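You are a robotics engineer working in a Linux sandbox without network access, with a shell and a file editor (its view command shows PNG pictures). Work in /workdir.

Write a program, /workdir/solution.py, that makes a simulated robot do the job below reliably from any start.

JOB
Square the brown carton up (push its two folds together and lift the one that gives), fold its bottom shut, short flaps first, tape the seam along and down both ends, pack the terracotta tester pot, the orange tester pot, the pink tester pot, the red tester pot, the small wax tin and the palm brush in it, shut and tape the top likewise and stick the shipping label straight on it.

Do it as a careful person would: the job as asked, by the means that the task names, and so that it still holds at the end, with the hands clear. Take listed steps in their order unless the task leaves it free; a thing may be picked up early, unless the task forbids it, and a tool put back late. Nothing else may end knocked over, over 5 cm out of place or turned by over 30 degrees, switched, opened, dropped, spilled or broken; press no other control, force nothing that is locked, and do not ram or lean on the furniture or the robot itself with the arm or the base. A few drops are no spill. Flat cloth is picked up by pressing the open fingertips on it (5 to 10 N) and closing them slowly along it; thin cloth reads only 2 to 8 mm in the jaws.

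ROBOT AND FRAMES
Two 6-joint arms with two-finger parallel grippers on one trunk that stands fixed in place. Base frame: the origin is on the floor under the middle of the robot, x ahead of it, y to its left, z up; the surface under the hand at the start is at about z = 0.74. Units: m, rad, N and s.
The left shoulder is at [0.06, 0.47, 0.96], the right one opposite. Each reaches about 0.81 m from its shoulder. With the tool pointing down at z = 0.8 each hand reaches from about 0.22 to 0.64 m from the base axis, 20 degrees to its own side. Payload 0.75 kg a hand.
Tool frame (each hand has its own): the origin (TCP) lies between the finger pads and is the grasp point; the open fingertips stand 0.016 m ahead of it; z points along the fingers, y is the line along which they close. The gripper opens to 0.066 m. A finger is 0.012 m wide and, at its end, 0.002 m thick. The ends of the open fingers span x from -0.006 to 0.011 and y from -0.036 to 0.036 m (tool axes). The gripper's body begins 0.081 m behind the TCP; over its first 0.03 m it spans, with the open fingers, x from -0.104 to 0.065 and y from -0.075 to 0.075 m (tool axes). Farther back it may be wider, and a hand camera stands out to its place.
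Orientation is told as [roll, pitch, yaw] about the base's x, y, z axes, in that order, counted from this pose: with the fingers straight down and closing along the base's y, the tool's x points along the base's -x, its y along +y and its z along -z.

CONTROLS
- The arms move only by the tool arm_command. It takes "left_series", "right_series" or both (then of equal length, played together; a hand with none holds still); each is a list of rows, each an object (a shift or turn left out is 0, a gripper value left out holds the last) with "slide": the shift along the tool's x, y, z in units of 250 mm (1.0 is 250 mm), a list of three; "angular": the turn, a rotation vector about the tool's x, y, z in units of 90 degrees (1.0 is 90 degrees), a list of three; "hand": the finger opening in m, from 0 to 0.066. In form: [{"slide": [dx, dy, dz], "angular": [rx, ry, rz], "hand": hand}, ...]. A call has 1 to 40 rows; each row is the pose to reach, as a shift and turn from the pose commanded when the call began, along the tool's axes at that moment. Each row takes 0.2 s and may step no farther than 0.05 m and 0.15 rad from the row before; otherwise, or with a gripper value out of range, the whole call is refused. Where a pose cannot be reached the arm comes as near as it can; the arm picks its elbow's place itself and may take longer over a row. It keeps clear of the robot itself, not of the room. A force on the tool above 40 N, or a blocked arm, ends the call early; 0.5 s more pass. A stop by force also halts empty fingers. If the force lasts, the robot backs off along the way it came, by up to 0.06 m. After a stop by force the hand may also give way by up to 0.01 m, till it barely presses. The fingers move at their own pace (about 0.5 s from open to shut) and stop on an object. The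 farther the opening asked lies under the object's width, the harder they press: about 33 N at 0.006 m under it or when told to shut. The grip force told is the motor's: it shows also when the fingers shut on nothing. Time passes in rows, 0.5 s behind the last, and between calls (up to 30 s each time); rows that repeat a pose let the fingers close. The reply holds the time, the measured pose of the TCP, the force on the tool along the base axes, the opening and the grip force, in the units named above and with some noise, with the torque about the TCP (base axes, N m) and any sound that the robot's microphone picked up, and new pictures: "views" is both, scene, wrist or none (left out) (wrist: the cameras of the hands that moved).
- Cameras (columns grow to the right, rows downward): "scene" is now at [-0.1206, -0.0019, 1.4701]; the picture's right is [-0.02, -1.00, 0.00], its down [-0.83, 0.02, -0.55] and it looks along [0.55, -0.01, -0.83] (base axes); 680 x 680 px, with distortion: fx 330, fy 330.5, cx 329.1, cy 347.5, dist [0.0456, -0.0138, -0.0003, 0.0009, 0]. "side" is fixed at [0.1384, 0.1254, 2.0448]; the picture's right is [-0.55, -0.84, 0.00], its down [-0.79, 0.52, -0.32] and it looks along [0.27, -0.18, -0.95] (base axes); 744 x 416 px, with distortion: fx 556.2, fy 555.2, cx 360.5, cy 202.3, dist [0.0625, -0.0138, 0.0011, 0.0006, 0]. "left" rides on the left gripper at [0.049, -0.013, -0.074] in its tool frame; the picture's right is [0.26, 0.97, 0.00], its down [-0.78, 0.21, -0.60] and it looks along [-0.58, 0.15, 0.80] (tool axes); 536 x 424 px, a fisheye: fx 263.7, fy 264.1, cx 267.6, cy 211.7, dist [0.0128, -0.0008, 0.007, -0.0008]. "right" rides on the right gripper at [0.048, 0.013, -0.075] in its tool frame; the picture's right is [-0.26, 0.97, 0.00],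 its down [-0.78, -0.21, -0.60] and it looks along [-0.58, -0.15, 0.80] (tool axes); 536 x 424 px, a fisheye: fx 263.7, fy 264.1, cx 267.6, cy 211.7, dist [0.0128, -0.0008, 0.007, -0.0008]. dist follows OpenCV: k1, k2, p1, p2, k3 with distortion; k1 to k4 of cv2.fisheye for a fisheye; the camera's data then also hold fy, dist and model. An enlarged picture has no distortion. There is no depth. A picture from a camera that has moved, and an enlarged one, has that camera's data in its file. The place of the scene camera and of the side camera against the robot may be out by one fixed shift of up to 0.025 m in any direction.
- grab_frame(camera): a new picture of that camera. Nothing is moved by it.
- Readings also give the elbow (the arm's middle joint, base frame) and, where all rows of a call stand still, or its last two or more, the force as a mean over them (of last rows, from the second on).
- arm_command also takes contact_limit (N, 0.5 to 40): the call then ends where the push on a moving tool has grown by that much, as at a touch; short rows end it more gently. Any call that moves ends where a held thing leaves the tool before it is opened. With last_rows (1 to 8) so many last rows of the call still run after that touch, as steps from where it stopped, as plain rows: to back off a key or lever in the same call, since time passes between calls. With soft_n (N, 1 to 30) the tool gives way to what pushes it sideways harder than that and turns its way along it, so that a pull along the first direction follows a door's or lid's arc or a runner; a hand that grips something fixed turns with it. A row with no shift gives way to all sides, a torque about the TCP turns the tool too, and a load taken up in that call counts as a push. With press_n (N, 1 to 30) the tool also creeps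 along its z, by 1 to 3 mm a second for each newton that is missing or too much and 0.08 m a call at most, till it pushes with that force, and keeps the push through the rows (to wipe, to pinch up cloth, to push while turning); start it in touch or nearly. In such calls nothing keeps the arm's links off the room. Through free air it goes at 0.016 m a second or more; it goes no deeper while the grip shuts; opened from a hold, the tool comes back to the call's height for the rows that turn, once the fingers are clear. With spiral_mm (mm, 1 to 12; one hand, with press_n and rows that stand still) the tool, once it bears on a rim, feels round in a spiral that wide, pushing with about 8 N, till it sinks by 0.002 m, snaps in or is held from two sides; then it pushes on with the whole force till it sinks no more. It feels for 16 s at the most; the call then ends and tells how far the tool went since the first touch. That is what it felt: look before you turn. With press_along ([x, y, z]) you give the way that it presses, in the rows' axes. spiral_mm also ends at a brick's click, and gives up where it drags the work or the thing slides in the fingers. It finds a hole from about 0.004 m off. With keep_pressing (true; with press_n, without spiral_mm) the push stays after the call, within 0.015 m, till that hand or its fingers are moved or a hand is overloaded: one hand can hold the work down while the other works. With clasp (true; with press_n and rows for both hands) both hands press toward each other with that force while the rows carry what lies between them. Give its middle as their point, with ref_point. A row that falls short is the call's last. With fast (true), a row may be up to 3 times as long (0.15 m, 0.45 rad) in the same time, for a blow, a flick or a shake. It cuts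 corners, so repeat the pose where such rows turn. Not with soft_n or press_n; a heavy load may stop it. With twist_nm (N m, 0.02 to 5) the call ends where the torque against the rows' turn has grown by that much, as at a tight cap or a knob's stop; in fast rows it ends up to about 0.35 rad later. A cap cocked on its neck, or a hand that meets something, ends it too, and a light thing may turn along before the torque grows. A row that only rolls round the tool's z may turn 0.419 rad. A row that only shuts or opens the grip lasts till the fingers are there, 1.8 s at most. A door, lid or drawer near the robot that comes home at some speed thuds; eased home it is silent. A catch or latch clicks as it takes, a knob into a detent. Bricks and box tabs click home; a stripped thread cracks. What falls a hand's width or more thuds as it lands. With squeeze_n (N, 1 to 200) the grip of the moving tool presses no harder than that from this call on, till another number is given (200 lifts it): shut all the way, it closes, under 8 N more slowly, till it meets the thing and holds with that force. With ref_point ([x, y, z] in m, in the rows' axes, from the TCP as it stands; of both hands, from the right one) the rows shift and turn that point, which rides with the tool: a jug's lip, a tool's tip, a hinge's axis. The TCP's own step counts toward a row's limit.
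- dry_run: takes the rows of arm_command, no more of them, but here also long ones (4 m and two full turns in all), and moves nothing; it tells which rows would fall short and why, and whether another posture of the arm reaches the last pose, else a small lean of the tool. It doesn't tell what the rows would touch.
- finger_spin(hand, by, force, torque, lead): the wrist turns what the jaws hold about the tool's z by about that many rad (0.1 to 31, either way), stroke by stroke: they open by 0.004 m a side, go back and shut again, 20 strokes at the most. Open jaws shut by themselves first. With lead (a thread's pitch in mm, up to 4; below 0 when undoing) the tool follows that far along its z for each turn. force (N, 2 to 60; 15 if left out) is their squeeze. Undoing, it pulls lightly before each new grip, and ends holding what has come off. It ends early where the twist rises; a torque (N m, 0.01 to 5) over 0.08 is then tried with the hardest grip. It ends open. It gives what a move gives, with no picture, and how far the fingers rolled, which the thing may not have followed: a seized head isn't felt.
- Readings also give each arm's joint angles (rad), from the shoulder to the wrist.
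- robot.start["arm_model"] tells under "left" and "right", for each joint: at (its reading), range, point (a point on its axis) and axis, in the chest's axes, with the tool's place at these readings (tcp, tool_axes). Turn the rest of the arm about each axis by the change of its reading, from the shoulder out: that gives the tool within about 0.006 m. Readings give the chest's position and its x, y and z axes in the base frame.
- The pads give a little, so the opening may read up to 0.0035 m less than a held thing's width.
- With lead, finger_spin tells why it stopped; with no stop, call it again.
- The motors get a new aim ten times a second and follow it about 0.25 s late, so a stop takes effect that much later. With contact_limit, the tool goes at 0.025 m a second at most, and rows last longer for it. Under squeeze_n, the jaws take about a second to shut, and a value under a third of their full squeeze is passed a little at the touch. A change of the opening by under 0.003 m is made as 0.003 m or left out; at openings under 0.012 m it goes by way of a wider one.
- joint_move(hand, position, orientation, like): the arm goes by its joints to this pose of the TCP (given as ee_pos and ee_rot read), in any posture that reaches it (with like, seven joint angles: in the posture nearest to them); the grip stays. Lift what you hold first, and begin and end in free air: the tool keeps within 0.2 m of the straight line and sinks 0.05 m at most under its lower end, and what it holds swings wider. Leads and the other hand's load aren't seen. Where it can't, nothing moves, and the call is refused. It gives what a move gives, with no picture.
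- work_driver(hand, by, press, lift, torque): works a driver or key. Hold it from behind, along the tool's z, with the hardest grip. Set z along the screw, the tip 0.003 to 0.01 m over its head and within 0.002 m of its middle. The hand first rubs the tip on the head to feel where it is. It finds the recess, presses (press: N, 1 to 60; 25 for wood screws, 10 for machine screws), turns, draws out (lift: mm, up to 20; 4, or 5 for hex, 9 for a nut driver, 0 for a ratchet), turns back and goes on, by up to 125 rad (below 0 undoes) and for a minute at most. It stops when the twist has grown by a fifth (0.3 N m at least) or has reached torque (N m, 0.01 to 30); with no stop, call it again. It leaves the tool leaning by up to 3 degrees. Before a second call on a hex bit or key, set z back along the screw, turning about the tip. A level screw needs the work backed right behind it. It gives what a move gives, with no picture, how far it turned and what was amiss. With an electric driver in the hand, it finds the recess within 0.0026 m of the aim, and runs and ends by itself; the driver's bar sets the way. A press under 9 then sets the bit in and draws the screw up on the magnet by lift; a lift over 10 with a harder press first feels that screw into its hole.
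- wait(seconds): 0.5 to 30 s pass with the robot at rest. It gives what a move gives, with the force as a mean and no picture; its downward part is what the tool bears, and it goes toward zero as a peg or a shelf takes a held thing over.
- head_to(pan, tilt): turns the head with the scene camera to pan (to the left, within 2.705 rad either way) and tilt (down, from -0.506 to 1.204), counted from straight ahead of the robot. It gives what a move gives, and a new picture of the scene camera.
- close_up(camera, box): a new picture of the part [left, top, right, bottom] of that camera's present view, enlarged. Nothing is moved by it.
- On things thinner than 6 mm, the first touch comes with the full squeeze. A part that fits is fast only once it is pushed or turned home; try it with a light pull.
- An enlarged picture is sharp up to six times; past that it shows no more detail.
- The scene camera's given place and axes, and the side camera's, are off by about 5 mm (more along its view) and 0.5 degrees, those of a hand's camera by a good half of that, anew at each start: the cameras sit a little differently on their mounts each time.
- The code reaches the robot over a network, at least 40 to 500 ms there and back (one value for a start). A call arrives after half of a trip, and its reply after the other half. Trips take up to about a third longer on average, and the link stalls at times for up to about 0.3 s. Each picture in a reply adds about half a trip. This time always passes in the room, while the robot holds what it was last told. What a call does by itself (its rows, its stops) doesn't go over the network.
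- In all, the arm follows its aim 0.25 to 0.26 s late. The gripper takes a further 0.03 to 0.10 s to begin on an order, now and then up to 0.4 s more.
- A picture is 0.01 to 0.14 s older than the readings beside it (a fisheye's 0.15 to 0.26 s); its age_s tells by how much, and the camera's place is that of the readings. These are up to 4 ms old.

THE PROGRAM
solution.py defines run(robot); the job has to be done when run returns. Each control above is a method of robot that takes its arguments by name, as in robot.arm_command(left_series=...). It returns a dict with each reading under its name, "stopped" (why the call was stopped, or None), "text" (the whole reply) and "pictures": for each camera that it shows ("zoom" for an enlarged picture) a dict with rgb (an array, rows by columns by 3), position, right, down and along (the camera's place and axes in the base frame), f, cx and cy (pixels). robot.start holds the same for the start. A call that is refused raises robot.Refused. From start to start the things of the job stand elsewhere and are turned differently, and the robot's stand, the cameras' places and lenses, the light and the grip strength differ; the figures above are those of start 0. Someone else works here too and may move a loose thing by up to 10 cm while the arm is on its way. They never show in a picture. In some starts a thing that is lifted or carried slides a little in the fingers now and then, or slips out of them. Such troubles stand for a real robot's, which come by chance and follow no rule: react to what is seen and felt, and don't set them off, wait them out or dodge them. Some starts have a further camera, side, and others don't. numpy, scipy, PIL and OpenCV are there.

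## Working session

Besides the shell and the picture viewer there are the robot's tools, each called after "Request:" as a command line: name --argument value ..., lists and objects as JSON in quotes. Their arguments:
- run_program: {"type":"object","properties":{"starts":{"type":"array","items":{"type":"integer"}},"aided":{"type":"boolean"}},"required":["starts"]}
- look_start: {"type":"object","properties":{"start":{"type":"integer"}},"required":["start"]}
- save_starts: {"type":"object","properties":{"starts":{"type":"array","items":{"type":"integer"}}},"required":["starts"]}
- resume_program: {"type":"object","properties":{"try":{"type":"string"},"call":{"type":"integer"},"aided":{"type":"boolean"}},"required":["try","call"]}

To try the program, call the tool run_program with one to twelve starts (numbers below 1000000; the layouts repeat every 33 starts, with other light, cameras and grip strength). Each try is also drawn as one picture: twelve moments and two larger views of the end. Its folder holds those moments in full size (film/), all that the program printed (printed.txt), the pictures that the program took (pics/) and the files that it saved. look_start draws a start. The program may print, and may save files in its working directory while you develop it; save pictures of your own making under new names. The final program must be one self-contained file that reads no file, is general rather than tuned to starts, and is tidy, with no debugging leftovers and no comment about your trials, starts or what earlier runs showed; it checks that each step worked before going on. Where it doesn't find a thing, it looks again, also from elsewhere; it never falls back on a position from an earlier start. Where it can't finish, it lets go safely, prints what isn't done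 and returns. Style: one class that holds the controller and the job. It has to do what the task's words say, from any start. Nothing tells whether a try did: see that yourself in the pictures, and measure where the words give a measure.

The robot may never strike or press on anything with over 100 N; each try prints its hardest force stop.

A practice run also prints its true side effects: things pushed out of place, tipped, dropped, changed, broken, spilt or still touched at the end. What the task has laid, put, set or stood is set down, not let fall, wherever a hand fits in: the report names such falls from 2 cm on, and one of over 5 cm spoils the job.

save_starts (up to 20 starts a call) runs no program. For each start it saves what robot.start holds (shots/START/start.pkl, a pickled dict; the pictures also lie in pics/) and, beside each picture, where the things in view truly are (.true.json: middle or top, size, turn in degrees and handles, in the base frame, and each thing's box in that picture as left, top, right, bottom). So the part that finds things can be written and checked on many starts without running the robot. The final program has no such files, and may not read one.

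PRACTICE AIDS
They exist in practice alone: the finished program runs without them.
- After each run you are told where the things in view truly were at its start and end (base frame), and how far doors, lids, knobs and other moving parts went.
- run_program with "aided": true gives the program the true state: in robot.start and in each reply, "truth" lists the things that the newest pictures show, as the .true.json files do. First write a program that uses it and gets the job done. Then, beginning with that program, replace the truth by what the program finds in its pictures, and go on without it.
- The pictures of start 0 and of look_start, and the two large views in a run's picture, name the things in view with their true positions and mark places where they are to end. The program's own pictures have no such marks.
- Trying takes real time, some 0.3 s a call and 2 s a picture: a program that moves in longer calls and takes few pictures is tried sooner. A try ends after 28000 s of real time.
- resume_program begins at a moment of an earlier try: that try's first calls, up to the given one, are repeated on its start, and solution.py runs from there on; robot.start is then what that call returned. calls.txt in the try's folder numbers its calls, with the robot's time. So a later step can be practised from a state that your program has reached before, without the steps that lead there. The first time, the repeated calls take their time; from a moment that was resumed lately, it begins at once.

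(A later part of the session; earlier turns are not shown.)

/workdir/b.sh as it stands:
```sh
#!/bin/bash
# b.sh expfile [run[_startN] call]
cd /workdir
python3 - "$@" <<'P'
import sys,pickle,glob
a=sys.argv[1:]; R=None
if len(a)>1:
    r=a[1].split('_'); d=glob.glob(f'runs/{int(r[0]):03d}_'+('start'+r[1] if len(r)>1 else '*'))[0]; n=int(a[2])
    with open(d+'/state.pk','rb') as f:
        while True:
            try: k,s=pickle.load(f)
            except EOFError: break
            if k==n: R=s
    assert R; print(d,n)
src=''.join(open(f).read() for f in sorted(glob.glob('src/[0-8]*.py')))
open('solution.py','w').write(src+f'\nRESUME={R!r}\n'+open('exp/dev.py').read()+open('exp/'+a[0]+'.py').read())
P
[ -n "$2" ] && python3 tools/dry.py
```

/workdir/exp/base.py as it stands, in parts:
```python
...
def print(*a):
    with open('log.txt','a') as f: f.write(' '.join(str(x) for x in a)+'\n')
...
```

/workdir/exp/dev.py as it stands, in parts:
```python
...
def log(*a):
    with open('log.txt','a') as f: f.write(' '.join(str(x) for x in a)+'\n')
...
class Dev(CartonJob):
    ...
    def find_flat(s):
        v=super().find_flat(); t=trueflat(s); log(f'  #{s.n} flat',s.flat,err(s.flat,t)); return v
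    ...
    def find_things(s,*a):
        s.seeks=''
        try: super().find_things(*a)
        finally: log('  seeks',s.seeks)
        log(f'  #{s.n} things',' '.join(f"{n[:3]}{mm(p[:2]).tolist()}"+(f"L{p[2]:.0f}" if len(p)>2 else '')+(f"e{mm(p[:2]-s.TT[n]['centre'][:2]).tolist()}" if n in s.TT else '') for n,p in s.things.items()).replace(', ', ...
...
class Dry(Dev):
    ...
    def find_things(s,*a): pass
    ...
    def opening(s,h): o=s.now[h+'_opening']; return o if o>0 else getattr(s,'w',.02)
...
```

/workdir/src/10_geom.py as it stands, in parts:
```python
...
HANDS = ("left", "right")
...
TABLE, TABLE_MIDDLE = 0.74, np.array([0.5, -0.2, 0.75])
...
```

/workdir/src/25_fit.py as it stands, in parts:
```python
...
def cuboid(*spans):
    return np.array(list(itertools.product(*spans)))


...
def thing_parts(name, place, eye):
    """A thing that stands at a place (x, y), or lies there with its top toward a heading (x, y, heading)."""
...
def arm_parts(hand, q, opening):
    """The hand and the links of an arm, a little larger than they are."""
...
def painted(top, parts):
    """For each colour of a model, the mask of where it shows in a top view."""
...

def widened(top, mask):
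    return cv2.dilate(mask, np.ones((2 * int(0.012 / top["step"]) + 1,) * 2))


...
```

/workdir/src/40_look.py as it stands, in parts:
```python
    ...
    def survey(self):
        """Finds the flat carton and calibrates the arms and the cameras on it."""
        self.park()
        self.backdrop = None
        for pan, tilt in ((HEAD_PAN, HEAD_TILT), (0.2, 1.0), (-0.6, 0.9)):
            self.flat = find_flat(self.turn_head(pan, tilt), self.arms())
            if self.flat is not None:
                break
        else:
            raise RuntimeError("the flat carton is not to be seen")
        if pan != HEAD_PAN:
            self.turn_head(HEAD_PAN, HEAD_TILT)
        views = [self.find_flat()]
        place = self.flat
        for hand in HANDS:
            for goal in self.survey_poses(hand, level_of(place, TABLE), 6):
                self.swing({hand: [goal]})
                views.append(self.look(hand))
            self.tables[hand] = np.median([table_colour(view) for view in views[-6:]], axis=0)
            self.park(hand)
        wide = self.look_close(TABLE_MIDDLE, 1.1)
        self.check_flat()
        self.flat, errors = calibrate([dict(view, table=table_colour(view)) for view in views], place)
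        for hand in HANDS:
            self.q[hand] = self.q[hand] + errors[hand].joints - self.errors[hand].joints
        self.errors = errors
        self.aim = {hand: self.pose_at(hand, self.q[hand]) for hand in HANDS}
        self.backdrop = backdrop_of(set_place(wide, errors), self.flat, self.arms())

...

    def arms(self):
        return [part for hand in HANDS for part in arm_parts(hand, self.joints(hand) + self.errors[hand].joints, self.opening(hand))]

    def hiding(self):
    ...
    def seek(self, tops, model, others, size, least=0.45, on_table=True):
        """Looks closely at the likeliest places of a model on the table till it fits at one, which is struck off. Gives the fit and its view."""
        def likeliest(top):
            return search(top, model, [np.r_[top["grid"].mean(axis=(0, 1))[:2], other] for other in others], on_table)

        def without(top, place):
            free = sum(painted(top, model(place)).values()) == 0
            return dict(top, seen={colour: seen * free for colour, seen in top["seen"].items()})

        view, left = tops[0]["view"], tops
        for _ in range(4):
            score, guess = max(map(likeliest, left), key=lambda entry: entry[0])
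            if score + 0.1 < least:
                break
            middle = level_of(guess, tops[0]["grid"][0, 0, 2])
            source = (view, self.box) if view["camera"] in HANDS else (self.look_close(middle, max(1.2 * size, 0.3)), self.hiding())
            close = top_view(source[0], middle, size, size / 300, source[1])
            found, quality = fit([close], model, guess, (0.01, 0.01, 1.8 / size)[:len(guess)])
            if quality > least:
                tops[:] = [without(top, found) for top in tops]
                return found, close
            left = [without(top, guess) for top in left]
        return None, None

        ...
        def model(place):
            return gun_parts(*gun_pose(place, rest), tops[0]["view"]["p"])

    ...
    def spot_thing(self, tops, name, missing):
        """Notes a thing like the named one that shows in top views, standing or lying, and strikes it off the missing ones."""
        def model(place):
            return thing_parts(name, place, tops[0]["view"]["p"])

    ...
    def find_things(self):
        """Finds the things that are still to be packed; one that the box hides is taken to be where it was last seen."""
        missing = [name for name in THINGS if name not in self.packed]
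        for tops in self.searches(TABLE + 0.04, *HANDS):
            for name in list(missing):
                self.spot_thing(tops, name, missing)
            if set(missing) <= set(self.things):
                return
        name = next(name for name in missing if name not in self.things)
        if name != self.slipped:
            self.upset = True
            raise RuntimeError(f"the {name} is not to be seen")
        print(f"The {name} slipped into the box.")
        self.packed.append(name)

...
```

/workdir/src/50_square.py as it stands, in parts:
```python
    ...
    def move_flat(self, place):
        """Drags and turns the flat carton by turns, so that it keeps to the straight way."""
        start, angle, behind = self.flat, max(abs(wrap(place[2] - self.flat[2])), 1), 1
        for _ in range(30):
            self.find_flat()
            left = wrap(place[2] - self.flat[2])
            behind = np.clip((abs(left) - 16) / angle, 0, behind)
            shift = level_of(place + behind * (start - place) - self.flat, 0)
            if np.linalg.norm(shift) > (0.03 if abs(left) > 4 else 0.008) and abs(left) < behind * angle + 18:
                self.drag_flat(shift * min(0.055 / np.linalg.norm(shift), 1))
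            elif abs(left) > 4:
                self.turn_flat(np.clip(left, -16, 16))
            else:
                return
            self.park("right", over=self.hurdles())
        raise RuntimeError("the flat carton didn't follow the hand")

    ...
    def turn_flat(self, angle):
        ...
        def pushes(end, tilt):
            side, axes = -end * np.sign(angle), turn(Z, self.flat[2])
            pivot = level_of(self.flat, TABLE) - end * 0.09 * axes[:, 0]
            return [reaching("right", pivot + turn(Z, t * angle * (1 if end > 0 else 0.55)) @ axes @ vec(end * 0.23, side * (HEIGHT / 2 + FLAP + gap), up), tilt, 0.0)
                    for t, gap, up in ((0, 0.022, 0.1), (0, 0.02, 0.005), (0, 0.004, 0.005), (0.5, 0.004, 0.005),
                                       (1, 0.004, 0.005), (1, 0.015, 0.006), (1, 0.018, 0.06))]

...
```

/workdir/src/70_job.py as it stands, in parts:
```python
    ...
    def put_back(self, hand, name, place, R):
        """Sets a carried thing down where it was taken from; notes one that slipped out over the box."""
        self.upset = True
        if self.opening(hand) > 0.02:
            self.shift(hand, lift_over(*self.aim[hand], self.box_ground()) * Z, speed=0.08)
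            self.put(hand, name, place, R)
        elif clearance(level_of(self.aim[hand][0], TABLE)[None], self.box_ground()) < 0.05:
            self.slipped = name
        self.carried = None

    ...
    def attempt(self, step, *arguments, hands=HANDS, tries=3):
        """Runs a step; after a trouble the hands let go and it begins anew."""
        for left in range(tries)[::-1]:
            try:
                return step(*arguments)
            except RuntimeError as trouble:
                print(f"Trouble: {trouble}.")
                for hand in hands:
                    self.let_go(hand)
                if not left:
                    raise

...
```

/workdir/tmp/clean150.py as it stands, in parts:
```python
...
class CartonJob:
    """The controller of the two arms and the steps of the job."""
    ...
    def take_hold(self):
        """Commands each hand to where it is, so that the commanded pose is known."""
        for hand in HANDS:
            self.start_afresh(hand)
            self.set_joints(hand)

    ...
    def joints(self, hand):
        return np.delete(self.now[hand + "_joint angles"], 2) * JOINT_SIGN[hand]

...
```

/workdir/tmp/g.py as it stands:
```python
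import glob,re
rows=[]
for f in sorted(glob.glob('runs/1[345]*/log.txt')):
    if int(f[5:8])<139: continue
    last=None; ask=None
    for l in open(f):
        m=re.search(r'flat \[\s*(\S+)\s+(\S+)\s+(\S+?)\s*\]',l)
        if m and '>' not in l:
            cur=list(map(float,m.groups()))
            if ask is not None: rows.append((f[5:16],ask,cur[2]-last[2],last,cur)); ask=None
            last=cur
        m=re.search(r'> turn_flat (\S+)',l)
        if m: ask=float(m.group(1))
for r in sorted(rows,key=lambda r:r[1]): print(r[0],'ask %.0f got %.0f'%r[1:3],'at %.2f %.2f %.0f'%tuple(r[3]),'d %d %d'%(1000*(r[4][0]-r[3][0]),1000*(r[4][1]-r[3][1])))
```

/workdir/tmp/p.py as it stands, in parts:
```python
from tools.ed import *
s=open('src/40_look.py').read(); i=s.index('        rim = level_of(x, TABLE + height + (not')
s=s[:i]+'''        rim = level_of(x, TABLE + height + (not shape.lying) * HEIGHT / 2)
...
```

```bash
cd /workdir; cat > tmp/ed1.py <<'E'
from tools.ed import *
import re,glob
sub('src/40_look.py','''    def arms(self):
        return [part for hand in HANDS for part in arm_parts(hand, self.joints(hand) + self.errors[hand].joints, self.opening(hand))]
''','''    def body(self):
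        """The robot's own parts: the arms and the platform that they stand on."""
        arms = [part for hand in HANDS for part in arm_parts(hand, self.joints(hand) + self.errors[hand].joints, self.opening(hand))]
        return arms + [(cuboid((-0.1, 0.19), (-0.8, 0.8), (TABLE, 0.85)), "any")]
''')
for f in glob.glob('src/*.py'):
    s=open(f).read(); t=s.replace('self.arms()','self.body()')
    if t!=s: open(f,'w').write(t)
sub('src/40_look.py','''        def without(top, place):
            free = sum(painted(top, model(place)).values()) == 0
            return dict(top, seen={colour: seen * free for colour, seen in top["seen"].items()})

''','',
'tops[:] = [without(top, found) for top in tops]','tops[:] = [without(top, model(found)) for top in tops]',
'left = [without(top, guess) for top in left]','left = [without(top, model(guess)) for top in left]',
'''            for name in list(missing):
                self.spot_thing(tops, name, missing)
''','''            for name in self.things.keys() - missing:
                tops = [without(top, thing_parts(name, self.things[name], top["p"])) for top in tops]
            for name in list(missing):
                self.spot_thing(tops, name, missing)
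''',
'''            self.upset = True
            raise RuntimeError(f"the {name} is not to be seen")''','''            raise RuntimeError(f"the {name} is not to be seen")''')
sub('src/25_fit.py','''def widened(top, mask):''','''def without(top, parts):
    """A top view in which nothing shows where a model does."""
    free = sum(painted(top, parts).values()) == 0
    return dict(top, seen={colour: seen * free for colour, seen in top["seen"].items()})


def widened(top, mask):''')
sub('src/70_job.py','''        self.upset = True
        if self.opening(hand) > 0.02:''','''        if self.opening(hand) > 0.02:''',
'''                print(f"Trouble: {trouble}.")
                for hand in hands:''','''                print(f"Trouble: {trouble}.")
                self.upset = True
                for hand in hands:''')
sub('src/50_square.py','''        """Drags and turns the flat carton by turns, so that it keeps to the straight way."""''',
'''        """Drags and turns the flat carton by turns, so that it keeps to the straight way; the longer that takes, the less exactly."""''',
'        for _ in range(30):\n            self.find_flat()','        for slack in np.clip(np.arange(30) / 8, 1, 2.5):\n            self.find_flat()',
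'''            if np.linalg.norm(shift) > (0.03 if abs(left) > 4 else 0.008) and abs(left) < behind * angle + 18:''',
'''            askew = abs(left) > 4 * slack
            if np.linalg.norm(shift) > (0.03 if askew else 0.008 * slack) and abs(left) < behind * angle + 18:''',
'            elif abs(left) > 4:','            elif askew:',
't * angle * (1 if end > 0 else 0.55)','t * angle * (0.58 if end > 0 else 0.95)')
E
./py tmp/ed1.py; grep -n "arms()" src/*.py exp/dev.py; sed -n '/def pack(/,/labelling/p' src/65_pack.py; grep -n "packed" src/*.py
```

```text
    def pack(self, name):
        """Sets a thing down in the emptiest place in the box; one that the right hand can't take is only brought nearer."""
        rise = HEIGHT + FLAP + 0.02
        taking = self.grasp("right", name, self.things[name], PACKING_TILT, rise)
        if taking is None:
            spots = sorted(self.free_spots(name, []), key=lambda spot: np.linalg.norm((self.on_box(-0.22, 0.05, 0))[:2] - spot[:2]))
            return self.shift_thing(name, (spot for spot in spots if self.grasp("right", name, spot, PACKING_TILT, rise, 6) is not None))
        self.pick("right", name, taking, rise)
        number = self.filled.argmin()
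        along, across, toward = PLACES[number]
        place = np.r_[self.on_box(along, across, 0)[:2], self.carried[2][2:]]
        R = leaning(bearing(self.axis) + toward, PACKING_TILT)
        floor = max(FLOOR, TABLE + 0.038 - (self.holding(name, place, R)[0] + R @ PAD)[2])
        up = self.filled[number] = self.lower("right", name, place, R, rise, floor)
        height = THINGS[name].height if len(place) == 2 else THINGS[name].width
        if up + height > HEIGHT:
            raise RuntimeError("something lies in the way in the box")
        self.release("right", name, rise - up)
        self.filled[number] += height
        self.packed.append(name)

    # ------------------------------------------------------------------ labelling
src/30_ctrl.py:17:        self.things, self.packed, self.box, self.filled = {}, [], [], np.zeros(len(PLACES))
src/40_look.py:176:        """Finds the things that are still to be packed; one that the box hides is taken to be where it was last seen."""
src/40_look.py:177:        missing = [name for name in THINGS if name not in self.packed]
src/40_look.py:189:        self.packed.append(name)
src/65_pack.py:23:        self.packed.append(name)
src/70_job.py:157:            print("The carton is packed, taped and labelled.")
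```

```bash
cd /workdir; cat > exp/e106.py <<'E'
def script(b):
    b.take_hold(); b.attempt(b.look_round)
    mf=CartonJob.move_flat
    def move_flat(s,place):
        log('target',place); mf(s,place)
    Dev.move_flat=move_flat
    b.upset=True
    b.attempt(b.make_room)
    b.find_things()
E
./b.sh e106; python3 -c "import solution"
```

```text
(no output)
```

Request:
run_program --starts '[31,24,35,41,46,4,0]' --aided true

```text
start 31: the program ran to its end; ended at 435 s after 240 calls; force stops 0; side effects: none; picture: runs/158_start31/film.png
truly, at the start (base frame, m): brown carton middle [0.43, -0.255, 0.742], turned -90.0 degrees; terracotta tester pot middle [0.473, -0.057, 0.766], turned -179.0 degrees; brown carton inside top [0.385, -0.255, 0.823], turned -90.0 degrees; orange tester pot middle [0.301, -0.032, 0.766], turned -87.0 degrees; pink tester pot middle [0.375, -0.1, 0.766], turned 19.0 degrees; red tester pot middle [0.39, 0.044, 0.766], turned -45.0 degrees; small wax tin middle [0.279, -0.096, 0.754], turned 92.0 degrees; palm brush middle [0.6, -0.182, 0.771], turned -152.0 degrees; shipping label middle [0.59, -0.025, 0.815], turned -90.0 degrees; brown carton back wall middle [0.43, -0.415, 0.751], turned to 178.0 degrees (shut 90.0, open 0.0); brown carton back bottom flap middle [0.339, -0.415, 0.751], turned to 0.0 degrees (shut 90.0, open 0.0); brown carton front bottom flap middle [0.339, -0.255, 0.742], turned to 0.0 degrees (shut 90.0, open 0.0); brown carton left wall middle [0.43, -0.225, 0.748], turned to 2.0 degrees (shut 90.0, open 0.0); brown carton left bottom flap middle [0.343, -0.225, 0.748], turned to 0.0 degrees (shut 90.0, open 0.0); brown carton back top flap middle [0.521, -0.415, 0.751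], turned to 0.0 degrees (shut 90.0, open 0.0); brown carton front top flap middle [0.521, -0.255, 0.742], turned to 0.0 degrees (shut 90.0, open 0.0)
truly, at the end (base frame, m): terracotta tester pot middle [0.61, -0.506, 0.766], turned 138.0 degrees; brown carton inside top [0.299, -0.155, 0.823], turned -82.0 degrees; orange tester pot middle [0.314, -0.572, 0.766], turned 157.0 degrees; pink tester pot middle [0.613, -0.342, 0.766], turned -18.0 degrees; red tester pot middle [0.39, 0.044, 0.766], turned -45.0 degrees; small wax tin middle [0.613, -0.419, 0.754], turned 49.0 degrees; palm brush middle [0.609, -0.267, 0.771], turned -133.0 degrees; shipping label middle [0.59, -0.025, 0.815], turned -90.0 degrees; brown carton right bottom flap middle [0.285, -0.349, 0.745], turned to -0.0 degrees (shut 90.0, open 0.0); brown carton back bottom flap middle [0.277, -0.32, 0.751], turned to 0.0 degrees (shut 90.0, open 0.0); brown carton back wall middle [0.367, -0.307, 0.751], turned to 178.0 degrees (shut 90.0, open 0.0); red tape gun middle [0.464, -0.666, 0.769], turned 10.0 degrees; brown carton back top flap middle [0.457, -0.294, 0.751], turned to 0.0 degrees (shut 90.0, open 0.0); brown carton front bottom flap middle [0.253, -0.162, 0.742], turned to 0.0 degrees (shut 90.0, open 0.0); spindle middle [0.365, -0.915, 0.808], turned -90.0 degrees
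truly, parts that move: brown carton back wall turns from 90 (shut) to 0 (open) degrees: 178 at the start, 178 to 178 on the way, 178 at the end; brown carton back bottom flap turns from 90 (shut) to 0 (open) degrees: 0 at the start, 0 to 0 on the way, 0 at the end; brown carton front bottom flap turns from 90 (shut) to 0 (open) degrees: 0 at the start, 0 to 0 on the way, 0 at the end; brown carton left wall turns from 90 (shut) to 0 (open) degrees: 2 at the start, 2 to 2 on the way, 2 at the end; brown carton left bottom flap turns from 90 (shut) to 0 (open) degrees: 0 at the start, 0 to 0 on the way, 0 at the end; brown carton back top flap turns from 90 (shut) to 0 (open) degrees: 0 at the start, 0 to 0 on the way, 0 at the end; brown carton front top flap turns from 90 (shut) to 0 (open) degrees: 0 at the start, 0 to 0 on the way, 0 at the end; brown carton right bottom flap turns from 90 (shut) to 0 (open) degrees: -0 at the start, -0 to -0 on the way, -0 at the end

start 24: the program ran to its end; ended at 272 s after 150 calls; force stops 0; side effects: none; picture: runs/158_start24/film.png
truly, at the start (base frame, m): terracotta tester pot middle [0.468, 0.009, 0.766], turned -20.0 degrees; brown carton inside top [0.385, -0.155, 0.823], turned -90.0 degrees; orange tester pot middle [0.28, 0.125, 0.766], turned 24.0 degrees; pink tester pot middle [0.611, -0.063, 0.766], turned 48.0 degrees; red tester pot middle [0.558, 0.185, 0.766], turned 136.0 degrees; small wax tin middle [0.392, 0.006, 0.754], turned 14.0 degrees; palm brush middle [0.392, 0.165, 0.771], turned 116.0 degrees; shipping label middle [0.59, 0.075, 0.815], turned -90.0 degrees; brown carton left bottom flap middle [0.343, -0.125, 0.748], turned to 0.0 degrees (shut 90.0, open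 0.0); brown carton front bottom flap middle [0.339, -0.155, 0.742], turned to 0.0 degrees (shut 90.0, open 0.0); brown carton left wall middle [0.43, -0.125, 0.748], turned to 2.0 degrees (shut 90.0, open 0.0); brown carton back bottom flap middle [0.339, -0.315, 0.751], turned to 0.0 degrees (shut 90.0, open 0.0); brown carton left top flap middle [0.517, -0.125, 0.748], turned to 0.0 degrees (shut 90.0, open 0.0); brown carton back wall middle [0.43, -0.315, 0.751], turned to 178.0 degrees (shut 90.0, open 0.0); brown carton front top flap middle [0.521, -0.155, 0.742], turned to 0.0 degrees (shut 90.0, open 0.0)
truly, at the end (base frame, m): brown carton middle [0.401, -0.107, 0.742], turned -75.0 degrees; terracotta tester pot middle [0.613, -0.452, 0.766], turned -68.0 degrees; brown carton inside top [0.358, -0.119, 0.823], turned -75.0 degrees; orange tester pot middle [0.28, 0.125, 0.766], turned 24.0 degrees; pink tester pot middle [0.611, -0.063, 0.766], turned 48.0 degrees; red tester pot middle [0.558, 0.185, 0.766], turned 136.0 degrees; small wax tin middle [0.452, 0.107, 0.754], turned 13.0 degrees; palm brush middle [0.392, 0.165, 0.771], turned 116.0 degrees; shipping label middle [0.59, 0.075, 0.815], turned -90.0 degrees; red tape gun middle [0.464, -0.566, 0.769], turned 10.0 degrees; brown carton back bottom flap middle [0.355, -0.286, 0.751], turned to 0.4 degrees (shut 90.0, open 0.0); spindle middle [0.365, -0.815, 0.808], turned -90.0 degrees; brown carton back wall middle [0.443, -0.262, 0.751], turned to 178.0 degrees (shut 90.0, open 0.0); spindle middle [0.365, -0.875, 0.808], turned -90.0 degrees
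truly, parts that move: brown carton left bottom flap turns from 90 (shut) to 0 (open) degrees: 0 at the start, 0 to 0 on the way, 0 at the end; brown carton front bottom flap turns from 90 (shut) to 0 (open) degrees: 0 at the start, 0 to 0 on the way, 0 at the end; brown carton left wall turns from 90 (shut) to 0 (open) degrees: 2 at the start, 2 to 2 on the way, 2 at the end; brown carton back bottom flap turns from 90 (shut) to 0 (open) degrees: 0 at the start, 0 to 0.4 on the way, 0.4 at the end; brown carton left top flap turns from 90 (shut) to 0 (open) degrees: 0 at the start, 0 to 0 on the way, 0 at the end; brown carton back wall turns from 90 (shut) to 0 (open) degrees: 178 at the start, 178 to 178 on the way, 178 at the end; brown carton front top flap turns from 90 (shut) to 0 (open) degrees: 0 at the start, 0 to 0 on the way, 0 at the end; brown carton back top flap turns from 90 (shut) to 0 (open) degrees: 0 at the start, 0 to 0 on the way, 0 at the end

start 35: the program ran to its end; ended at 397 s after 225 calls; force stops 0; side effects: none; picture: runs/158_start35/film.png
truly, at the start (base frame, m): brown carton middle [0.39, -0.278, 0.742], turned -8.0 degrees; terracotta tester pot middle [0.317, -0.032, 0.766], turned -95.0 degrees; brown carton inside top [0.384, -0.322, 0.823], turned -8.0 degrees; orange tester pot middle [0.465, 0.098, 0.766], turned 41.0 degrees; pink tester pot middle [0.394, -0.043, 0.766], turned -125.0 degrees; red tester pot middle [0.314, 0.066, 0.766], turned 125.0 degrees; small wax tin middle [0.59, 0.079, 0.754], turned 3.0 degrees; palm brush middle [0.473, -0.083, 0.771], turned 91.0 degrees; shipping label middle [0.571, -0.048, 0.815], turned -100.0 degrees; brown carton left wall middle [0.36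, -0.273, 0.748], turned to 2.0 degrees (shut 90.0, open 0.0); brown carton left top flap middle [0.373, -0.187, 0.748], turned to 0.0 degrees (shut 90.0, open 0.0); brown carton front top flap middle [0.403, -0.187, 0.742], turned to 0.0 degrees (shut 90.0, open 0.0); brown carton left bottom flap middle [0.348, -0.36, 0.748], turned to 0.0 degrees (shut 90.0, open 0.0); brown carton front bottom flap middle [0.378, -0.368, 0.742], turned to 0.0 degrees (shut 90.0, open 0.0); brown carton back wall middle [0.549, -0.3, 0.751], turned to 178.0 degrees (shut 90.0, open 0.0); brown carton back top flap middle [0.561, -0.209, 0.751], turned to 0.0 degrees (shut 90.0, open 0.0)
truly, at the end (base frame, m): brown carton middle [0.355, -0.144, 0.742], turned -70.0 degrees; terracotta tester pot middle [0.581, -0.536, 0.766], turned -160.0 degrees; brown carton inside top [0.313, -0.159, 0.823], turned -70.0 degrees; orange tester pot middle [0.465, 0.098, 0.766], turned 41.0 degrees; pink tester pot middle [0.279, -0.495, 0.766], turned 163.0 degrees; red tester pot middle [0.279, -0.676, 0.766], turned 38.0 degrees; small wax tin middle [0.59, 0.079, 0.754], turned 3.0 degrees; palm brush middle [0.399, 0.047, 0.771], turned 69.0 degrees; shipping label middle [0.571, -0.048, 0.815], turned -100.0 degrees; brown carton back bottom flap middle [0.324, -0.326, 0.751], turned to 0.0 degrees (shut 90.0, open 0.0); red tape gun middle [0.452, -0.612, 0.769], turned -11.0 degrees; brown carton back wall middle [0.41, -0.294, 0.751], turned to 178.0 degrees (shut 90.0, open 0.0); brown carton right top flap middle [0.502, -0.293, 0.744], turned to -0.1 degrees (shut 90.0, open 0.0); brown carton back top flap middle [0.496, -0.263, 0.751], turned to 0.5 degrees (shut 90.0, open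 0.0); brown carton front bottom flap middle [0.269, -0.175, 0.742], turned to 0.0 degrees (shut 90.0, open 0.0); spindle middle [0.365, -0.915, 0.808], turned -90.0 degrees
truly, parts that move: brown carton left wall turns from 90 (shut) to 0 (open) degrees: 2 at the start, 2 to 2 on the way, 2 at the end; brown carton left top flap turns from 90 (shut) to 0 (open) degrees: 0 at the start, 0 to 0 on the way, 0 at the end; brown carton front top flap turns from 90 (shut) to 0 (open) degrees: 0 at the start, 0 to 0 on the way, 0 at the end; brown carton left bottom flap turns from 90 (shut) to 0 (open) degrees: 0 at the start, 0 to 0.4 on the way, 0.3 at the end; brown carton front bottom flap turns from 90 (shut) to 0 (open) degrees: 0 at the start, 0 to 0 on the way, 0 at the end; brown carton back wall turns from 90 (shut) to 0 (open) degrees: 178 at the start, 178 to 178 on the way, 178 at the end; brown carton back top flap turns from 90 (shut) to 0 (open) degrees: 0 at the start, 0 to 0.5 on the way, 0.5 at the end; brown carton back bottom flap turns from 90 (shut) to 0 (open) degrees: 0 at the start, 0 to 0 on the way, 0 at the end

start 41: the program ran to its end; ended at 391 s after 205 calls; force stops 0; side effects: none; picture: runs/158_start41/film.png
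truly, at the start (base frame, m): brown carton middle [0.423, -0.178, 0.742], turned -87.0 degrees; terracotta tester pot middle [0.357, -0.014, 0.766], turned -96.0 degrees; brown carton inside top [0.379, -0.18, 0.823], turned -87.0 degrees; orange tester pot middle [0.559, 0.05, 0.766], turned -17.0 degrees; pink tester pot middle [0.353, 0.068, 0.766], turned 140.0 degrees; red tester pot middle [0.44, -0.002, 0.766], turned -51.0 degrees; small wax tin middle [0.604, -0.041, 0.754], turned 137.0 degrees; palm brush middle [0.394, 0.152, 0.771], turned -111.0 degrees; shipping label middle [0.662, 0.103, 0.815], turned -77.0 degrees; brown carton left bottom flap middle [0.334, -0.153, 0.748], turned to 0.0 degrees (shut 90.0, open 0.0); brown carton front bottom flap middle [0.332, -0.183, 0.742], turned to 0.0 degrees (shut 90.0, open 0.0); brown carton left wall middle [0.421, -0.148, 0.748], turned to 2.0 degrees (shut 90.0, open 0.0); brown carton back bottom flap middle [0.342, -0.343, 0.751], turned to 0.0 degrees (shut 90.0, open 0.0); brown carton left top flap middle [0.509, -0.143, 0.748], turned to 0.0 degrees (shut 90.0, open 0.0); brown carton back wall middle [0.433, -0.337, 0.751], turned to 178.0 degrees (shut 90.0, open 0.0); brown carton front top flap middle [0.514, -0.172, 0.742], turned to 0.0 degrees (shut 90.0, open 0.0)
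truly, at the end (base frame, m): brown carton middle [0.401, -0.076, 0.742], turned -74.0 degrees; terracotta tester pot middle [0.473, 0.126, 0.766], turned -77.0 degrees; brown carton inside top [0.358, -0.089, 0.823], turned -74.0 degrees; orange tester pot middle [0.558, 0.069, 0.766], turned -15.0 degrees; pink tester pot middle [0.513, -0.614, 0.766], turned 68.0 degrees; red tester pot middle [0.611, -0.128, 0.766], turned -70.0 degrees; small wax tin middle [0.604, -0.041, 0.754], turned 137.0 degrees; palm brush middle [0.394, 0.152, 0.771], turned -111.0 degrees; shipping label middle [0.662, 0.103, 0.815], turned -77.0 degrees; red tape gun middle [0.484, -0.511, 0.769], turned 11.0 degrees; brown carton right bottom flap middle [0.369, -0.283, 0.744], turned to -0.1 degrees (shut 90.0, open 0.0); brown carton back bottom flap middle [0.357, -0.255, 0.751], turned to 0.5 degrees (shut 90.0, open 0.0); spindle middle [0.415, -0.815, 0.808], turned -90.0 degrees; brown carton back wall middle [0.445, -0.23, 0.751], turned to 178.0 degrees (shut 90.0, open 0.0); spindle middle [0.415, -0.875, 0.808], turned -90.0 degrees
truly, parts that move: brown carton left bottom flap turns from 90 (shut) to 0 (open) degrees: 0 at the start, 0 to 0 on the way, 0 at the end; brown carton front bottom flap turns from 90 (shut) to 0 (open) degrees: 0 at the start, 0 to 0 on the way, 0 at the end; brown carton left wall turns from 90 (shut) to 0 (open) degrees: 2 at the start, 2 to 2 on the way, 2 at the end; brown carton back bottom flap turns from 90 (shut) to 0 (open) degrees: 0 at the start, 0 to 0.5 on the way, 0.5 at the end; brown carton left top flap turns from 90 (shut) to 0 (open) degrees: 0 at the start, 0 to 0 on the way, 0 at the end; brown carton back wall turns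 from 90 (shut) to 0 (open) degrees: 178 at the start, 178 to 178 on the way, 178 at the end; brown carton front top flap turns from 90 (shut) to 0 (open) degrees: 0 at the start, 0 to 0 on the way, 0 at the end; brown carton back top flap turns from 90 (shut) to 0 (open) degrees: 0 at the start, 0 to 0 on the way, 0 at the end

start 46: the program ran to its end; ended at 440 s after 213 calls; force stops 0; side effects: none; picture: runs/158_start46/film.png
truly, at the start (base frame, m): terracotta tester pot middle [0.391, 0.027, 0.766], turned 76.0 degrees; brown carton inside top [0.411, -0.214, 0.823], turned -103.0 degrees; orange tester pot middle [0.321, 0.031, 0.766], turned -10.0 degrees; pink tester pot middle [0.408, 0.108, 0.766], turned -172.0 degrees; red tester pot middle [0.545, -0.051, 0.766], turned -48.0 degrees; small wax tin middle [0.547, 0.117, 0.754], turned -179.0 degrees; palm brush middle [0.421, -0.045, 0.771], turned 142.0 degrees; shipping label middle [0.636, 0.054, 0.815], turned -97.0 degrees; brown carton left bottom flap middle [0.375, -0.175, 0.748], turned to 0.0 degrees (shut 90.0, open 0.0); brown carton front bottom flap middle [0.365, -0.204, 0.742], turned to 0.0 degrees (shut 90.0, open 0.0); brown carton left wall middle [0.461, -0.195, 0.748], turned to 2.0 degrees (shut 90.0, open 0.0); brown carton back bottom flap middle [0.33, -0.36, 0.751], turned to 0.0 degrees (shut 90.0, open 0.0); brown carton back wall middle [0.419, -0.38, 0.751], turned to 178.0 degrees (shut 90.0, open 0.0); brown carton left top flap middle [0.546, -0.214, 0.748], turned to 0.0 degrees (shut 90.0, open 0.0); brown carton front top flap middle [0.543, -0.244, 0.742], turned to 0.0 degrees (shut 90.0, open 0.0); brown carton back top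 flap middle [0.508, -0.4, 0.751], turned to 0.0 degrees (shut 90.0, open 0.0)
truly, at the end (base frame, m): brown carton middle [0.397, -0.146, 0.742], turned -75.0 degrees; terracotta tester pot middle [0.454, -0.549, 0.766], turned 37.0 degrees; brown carton inside top [0.354, -0.158, 0.823], turned -75.0 degrees; orange tester pot middle [0.615, -0.504, 0.766], turned -77.0 degrees; pink tester pot middle [0.408, 0.108, 0.766], turned -172.0 degrees; red tester pot middle [0.325, 0.109, 0.766], turned -79.0 degrees; small wax tin middle [0.547, 0.117, 0.754], turned -179.0 degrees; palm brush middle [0.354, -0.529, 0.771], turned 45.0 degrees; shipping label middle [0.636, 0.054, 0.815], turned -97.0 degrees; brown carton back bottom flap middle [0.351, -0.325, 0.751], turned to 0.3 degrees (shut 90.0, open 0.0); red tape gun middle [0.495, -0.662, 0.769], turned -9.0 degrees; brown carton back wall middle [0.439, -0.301, 0.751], turned to 178.0 degrees (shut 90.0, open 0.0); spindle middle [0.415, -0.865, 0.808], turned -90.0 degrees; brown carton back top flap middle [0.527, -0.276, 0.751], turned to 0.0 degrees (shut 90.0, open 0.0); brown carton front bottom flap middle [0.309, -0.171, 0.742], turned to 0.0 degrees (shut 90.0, open 0.0)
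truly, parts that move: brown carton left bottom flap turns from 90 (shut) to 0 (open) degrees: 0 at the start, 0 to 0 on the way, 0 at the end; brown carton front bottom flap turns from 90 (shut) to 0 (open) degrees: 0 at the start, 0 to 0 on the way, 0 at the end; brown carton left wall turns from 90 (shut) to 0 (open) degrees: 2 at the start, 2 to 2 on the way, 2 at the end; brown carton back bottom flap turns from 90 (shut) to 0 (open) degrees: 0 at the start, 0 to 0.3 on the way, 0.3 at the end; brown carton back wall turns from 90 (shut) to 0 (open) degrees: 178 at the start, 178 to 178 on the way, 178 at the end; brown carton left top flap turns from 90 (shut) to 0 (open) degrees: 0 at the start, 0 to 0.4 on the way, 0.3 at the end; brown carton front top flap turns from 90 (shut) to 0 (open) degrees: 0 at the start, 0 to 0 on the way, 0 at the end; brown carton back top flap turns from 90 (shut) to 0 (open) degrees: 0 at the start, 0 to 0 on the way, 0 at the end

start 4: the program ran to its end; ended at 307 s after 139 calls; force stops 0; side effects: none; picture: runs/158_start4/film.png
truly, at the start (base frame, m): terracotta tester pot middle [0.456, 0.105, 0.766], turned -129.0 degrees; brown carton inside top [0.481, -0.133, 0.823], turned -130.0 degrees; orange tester pot middle [0.364, 0.097, 0.766], turned 123.0 degrees; pink tester pot middle [0.471, 0.18, 0.766], turned 92.0 degrees; red tester pot middle [0.384, 0.18, 0.766], turned 179.0 degrees; small wax tin middle [0.573, 0.18, 0.754], turned 83.0 degrees; palm brush middle [0.558, 0.081, 0.771], turned -86.0 degrees; shipping label middle [0.672, 0.127, 0.815], turned -72.0 degrees; brown carton back bottom flap middle [0.343, -0.226, 0.751], turned to 0.0 degrees (shut 90.0, open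 0.0); brown carton right bottom flap middle [0.327, -0.252, 0.745], turned to -0.0 degrees (shut 90.0, open 0.0); brown carton front bottom flap middle [0.445, -0.103, 0.742], turned to 0.0 degrees (shut 90.0, open 0.0); brown carton left bottom flap middle [0.467, -0.082, 0.748], turned to 0.0 degrees (shut 90.0, open 0.0); brown carton back wall middle [0.414, -0.285, 0.751], turned to 178.0 degrees (shut 90.0, open 0.0); brown carton left wall middle [0.535, -0.138, 0.748], turned to 2.0 degrees (shut 90.0, open 0.0); brown carton back top flap middle [0.484, -0.343, 0.751], turned to 0.0 degrees (shut 90.0, open 0.0); brown carton front top flap middle [0.586, -0.22, 0.742], turned to 0.0 degrees (shut 90.0, open 0.0)
truly, at the end (base frame, m): brown carton middle [0.375, -0.143, 0.742], turned -74.0 degrees; terracotta tester pot middle [0.456, 0.105, 0.766], turned -129.0 degrees; brown carton inside top [0.333, -0.156, 0.823], turned -74.0 degrees; orange tester pot middle [0.364, 0.097, 0.766], turned 123.0 degrees; pink tester pot middle [0.471, 0.18, 0.766], turned 92.0 degrees; red tester pot middle [0.384, 0.18, 0.766], turned 179.0 degrees; small wax tin middle [0.573, 0.18, 0.754], turned 83.0 degrees; palm brush middle [0.558, 0.081, 0.771], turned -86.0 degrees; shipping label middle [0.672, 0.127, 0.815], turned -72.0 degrees; brown carton back bottom flap middle [0.333, -0.322, 0.751], turned to 0.4 degrees (shut 90.0, open 0.0); spindle middle [0.415, -0.765, 0.808], turned -90.0 degrees; brown carton back wall middle [0.42, -0.297, 0.751], turned to 178.0 degrees (shut 90.0, open 0.0); red tape gun middle [0.545, -0.519, 0.769], turned 7.0 degrees; spindle middle [0.415, -0.825, 0.808], turned -90.0 degrees; brown carton back top flap middle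 [0.508, -0.271, 0.751], turned to 0.0 degrees (shut 90.0, open 0.0); brown carton front bottom flap middle [0.288, -0.169, 0.742], turned to 0.0 degrees (shut 90.0, open 0.0)
truly, parts that move: brown carton back bottom flap turns from 90 (shut) to 0 (open) degrees: 0 at the start, 0 to 0.4 on the way, 0.4 at the end; brown carton right bottom flap turns from 90 (shut) to 0 (open) degrees: -0 at the start, -0 to -0 on the way, -0 at the end; brown carton front bottom flap turns from 90 (shut) to 0 (open) degrees: 0 at the start, 0 to 0 on the way, 0 at the end; brown carton left bottom flap turns from 90 (shut) to 0 (open) degrees: 0 at the start, 0 to 0 on the way, 0 at the end; brown carton back wall turns from 90 (shut) to 0 (open) degrees: 178 at the start, 178 to 178 on the way, 178 at the end; brown carton left wall turns from 90 (shut) to 0 (open) degrees: 2 at the start, 2 to 2 on the way, 2 at the end; brown carton back top flap turns from 90 (shut) to 0 (open) degrees: 0 at the start, 0 to 0 on the way, 0 at the end; brown carton front top flap turns from 90 (shut) to 0 (open) degrees: 0 at the start, 0 to 0 on the way, 0 at the end

start 0: the program ran to its end; ended at 475 s after 287 calls; force stops 0; side effects: none; picture: runs/158_start0/film.png
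truly, at the start (base frame, m): terracotta tester pot middle [0.328, -0.081, 0.766], turned -155.0 degrees; brown carton inside top [0.508, -0.178, 0.823], turned -100.0 degrees; orange tester pot middle [0.449, 0.143, 0.766], turned 113.0 degrees; pink tester pot middle [0.291, -0.003, 0.766], turned -177.0 degrees; red tester pot middle [0.373, 0.012, 0.766], turned 157.0 degrees; small wax tin middle [0.462, 0.035, 0.754], turned -81.0 degrees; palm brush middle [0.319, -0.188, 0.771], turned 37.0 degrees; shipping label middle [0.61, 0.033, 0.815], turned -78.0 degrees; brown carton back bottom flap middle [0.435, -0.327, 0.751], turned to 0.0 degrees (shut 90.0, open 0.0); brown carton left bottom flap middle [0.471, -0.141, 0.748], turned to 0.0 degrees (shut 90.0, open 0.0); brown carton front bottom flap middle [0.462, -0.17, 0.742], turned to 0.0 degrees (shut 90.0, open 0.0); brown carton right bottom flap middle [0.433, -0.357, 0.745], turned to -0.0 degrees (shut 90.0, open 0.0); label feeder middle [0.636, 0.038, 0.777], turned -78.0 degrees; brown carton back wall middle [0.525, -0.343, 0.751], turned to 178.0 degrees (shut 90.0, open 0.0); brown carton left wall middle [0.557, -0.156, 0.748], turned to 2.0 degrees (shut 90.0, open 0.0); brown carton back top flap middle [0.615, -0.358, 0.751], turned to 0.0 degrees (shut 90.0, open 0.0)
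truly, at the end (base frame, m): brown carton middle [0.395, -0.156, 0.742], turned -75.0 degrees; terracotta tester pot middle [0.287, 0.133, 0.766], turned -148.0 degrees; brown carton inside top [0.352, -0.168, 0.823], turned -75.0 degrees; orange tester pot middle [0.449, 0.143, 0.766], turned 113.0 degrees; pink tester pot middle [0.545, 0.13, 0.766], turned -160.0 degrees; red tester pot middle [0.287, -0.465, 0.766], turned 62.0 degrees; small wax tin middle [0.428, 0.049, 0.754], turned -94.0 degrees; palm brush middle [0.352, 0.094, 0.771], turned 70.0 degrees; shipping label middle [0.61, 0.033, 0.815], turned -78.0 degrees; brown carton back bottom flap middle [0.348, -0.334, 0.751], turned to 0.4 degrees (shut 90.0, open 0.0); red tape gun middle [0.464, -0.547, 0.769], turned -8.0 degrees; brown carton back wall middle [0.436, -0.311, 0.751], turned to 178.0 degrees (shut 90.0, open 0.0); spindle middle [0.365, -0.865, 0.808], turned -90.0 degrees; brown carton back top flap middle [0.525, -0.287, 0.751], turned to 0.0 degrees (shut 90.0, open 0.0); brown carton front bottom flap middle [0.307, -0.18, 0.742], turned to 0.0 degrees (shut 90.0, open 0.0); brown carton left bottom flap middle [0.303, -0.15, 0.748], turned to 0.0 degrees (shut 90.0, open 0.0)
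truly, parts that move: brown carton back bottom flap turns from 90 (shut) to 0 (open) degrees: 0 at the start, 0 to 0.4 on the way, 0.4 at the end; brown carton left bottom flap turns from 90 (shut) to 0 (open) degrees: 0 at the start, 0 to 0 on the way, 0 at the end; brown carton front bottom flap turns from 90 (shut) to 0 (open) degrees: 0 at the start, 0 to 0 on the way, 0 at the end; brown carton right bottom flap turns from 90 (shut) to 0 (open) degrees: -0 at the start, -0 to -0 on the way, -0 at the end; brown carton back wall turns from 90 (shut) to 0 (open) degrees: 178 at the start, 178 to 178 on the way, 178 at the end; brown carton left wall turns from 90 (shut) to 0 (open) degrees: 2 at the start, 2 to 2 on the way, 2 at the end; brown carton back top flap turns from 90 (shut) to 0 (open) degrees: 0 at the start, 0 to 0 on the way, 0 at the end; brown carton left top flap turns from 90 (shut) to 0 (open) degrees: 0 at the start, 0 to 0 on the way, 0 at the end
Trouble: the palm brush is not where it was.
Trouble: stopped in row 1 (right hand): the held thing left the tool; the commanded pose is now the measured one.
```

```bash
cd /workdir; sed -i 's/if int(f\[5:8\])<139: continue/if int(f[5:8])!=158: continue/' tmp/g.py; python3 tmp/g.py; for s in 31 24 35 41 46 4 0; do echo "== $s moves: $(grep -c 'drag_flat\|turn_flat' runs/158_start$s/log.txt)"; grep " things \|!!" runs/158_start$s/log.txt | cut -c1-190; done; grep -h " flat \[" runs/158_*/log.txt | awk '{print $(NF)}' | sort -n | sed -n '1p;$p'
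```

```text
158_start35 ask -16 got -10 at 0.48 -0.28 -8 d -3 34
158_start35 ask -16 got -20 at 0.45 -0.26 -17 d -2 21
158_start35 ask -16 got -19 at 0.45 -0.24 -37 d -10 12
158_start35 ask -16 got -15 at 0.40 -0.22 -55 d -10 7
158_start4/ ask 8 got 8 at 0.40 -0.22 -81 d -10 -3
158_start41 ask 10 got 9 at 0.41 -0.14 -83 d 3 6
158_start46 ask 13 got 11 at 0.42 -0.22 -86 d 3 9
158_start31 ask 14 got 14 at 0.36 -0.23 -94 d -17 0
158_start41 ask 14 got 6 at 0.44 -0.15 -87 d 23 -3
158_start0/ ask 16 got 14 at 0.45 -0.24 -91 d 2 10
158_start24 ask 16 got 15 at 0.41 -0.17 -89 d 0 11
158_start4/ ask 16 got 14 at 0.46 -0.23 -130 d 8 7
158_start4/ ask 16 got 15 at 0.43 -0.22 -118 d -19 8
158_start4/ ask 16 got 14 at 0.42 -0.21 -103 d -25 6
158_start4/ ask 16 got 14 at 0.39 -0.21 -89 d -25 0
158_start41 ask 16 got 7 at 0.42 -0.15 -94 d 22 -5
158_start46 ask 16 got 16 at 0.42 -0.26 -102 d -18 1
== 31 moves: 5
  #68 things ter[475,-60]e[2,-3] red[393,42]e[3,-2] pin[377,-102]e[2,-2] ora[304,-33]e[3,-1] wax[281,-97]e[2,-1] pal[611,-188]L166e[11,-6]
  #240 things red[393,42]e[3,-2] pal[621,-274]L340e[12,-7] pin[613,-346]e[0,-4] wax[612,-422]e[-1,-3] ter[609,-509]e[-1,-3] ora[312,-572]e[-2,0]
== 24 moves: 3
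  #68 things red[556,186]e[-2,1] pin[609,-61]e[-2,2] ter[467,11]e[-1,2] ora[280,126]e[0,1] wax[391,8]e[-1,2] pal[390,166]e[-2,1]
  #150 things red[556,186]e[-2,1] pin[609,-61]e[-2,2] ora[280,126]e[0,1] pal[390,166]e[-2,1] wax[451,108]e[-1,1] ter[612,-447]e[-1,5]
== 35 moves: 6
  #68 things ora[471,104]e[6,6] red[320,71]e[6,5] ter[323,-28]e[6,4] pin[401,-38]e[7,5] wax[597,86]e[7,7] pal[481,-78]e[8,5]
  #225 things ora[471,104]e[6,6] wax[597,86]e[7,7] pal[405,53]e[6,6] pin[289,-493]e[10,2] ter[593,-532]e[12,4] red[290,-676]e[11,0]
== 41 moves: 7
  #67 things ora[558,52]e[-1,2] pin[353,70]e[0,2] red[440,0]e[0,2] ter[357,-11]e[0,3] wax[602,-40]e[-2,1] pal[393,154]e[-1,2]
  #205 things ora[558,71]e[0,2] wax[602,-40]e[-2,1] pal[393,154]e[-1,2] ter[473,128]e[0,2] red[610,-126]e[-1,2] pin[511,-610]e[-2,4]
== 46 moves: 5
  #66 things red[546,-54]e[1,-3] pin[409,105]e[1,-3] ter[392,23]e[1,-4] ora[322,28]e[1,-3] wax[548,113]e[1,-4] pal[421,-48]e[0,-3]
  #213 things pin[409,105]e[1,-3] wax[548,113]e[1,-4] red[326,105]e[1,-4] pal[352,-528]e[-2,1] ter[453,-550]e[-1,-1] ora[614,-505]e[-1,-1]
== 4 moves: 8
  #69 things ter[458,101]e[2,-4] pin[473,177]e[2,-3] ora[365,94]e[1,-3] red[386,176]e[2,-4] wax[575,176]e[2,-4] pal[557,77]e[-1,-4]
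  #139 things ter[458,101]e[2,-4] pin[473,176]e[2,-4] ora[365,94]e[1,-3] red[386,176]e[2,-4] wax[575,176]e[2,-4] pal[557,77]e[-1,-4]
== 0 moves: 4
  #67 things red[375,8]e[2,-4] ora[450,138]e[1,-5] pin[293,-7]e[2,-4] ter[330,-84]e[2,-3] wax[463,31]e[1,-4] pal[326,-193]L158e[7,-5]
#74 !! pick: the palm brush is not where it was
  #91 things red[375,8]e[2,-4] ora[450,138]e[1,-5] pin[293,-7]e[2,-4] ter[330,-84]e[2,-3] wax[463,31]e[1,-4] pal[290,-145]L163e[9,-6]
  #198 things ora[450,138]e[1,-5] wax[463,31]e[1,-4] pal[353,89]e[1,-5] ter[289,128]e[2,-5] pin[546,125]e[1,-5] red[374,8]e[1,-4]
  #287 things ora[450,138]e[1,-5] pal[353,89]e[1,-5] ter[289,128]e[2,-5] pin[546,125]e[1,-5] red[290,-466]e[3,-1] wax[430,45]e[2,-4]
-0.6
1.1
```

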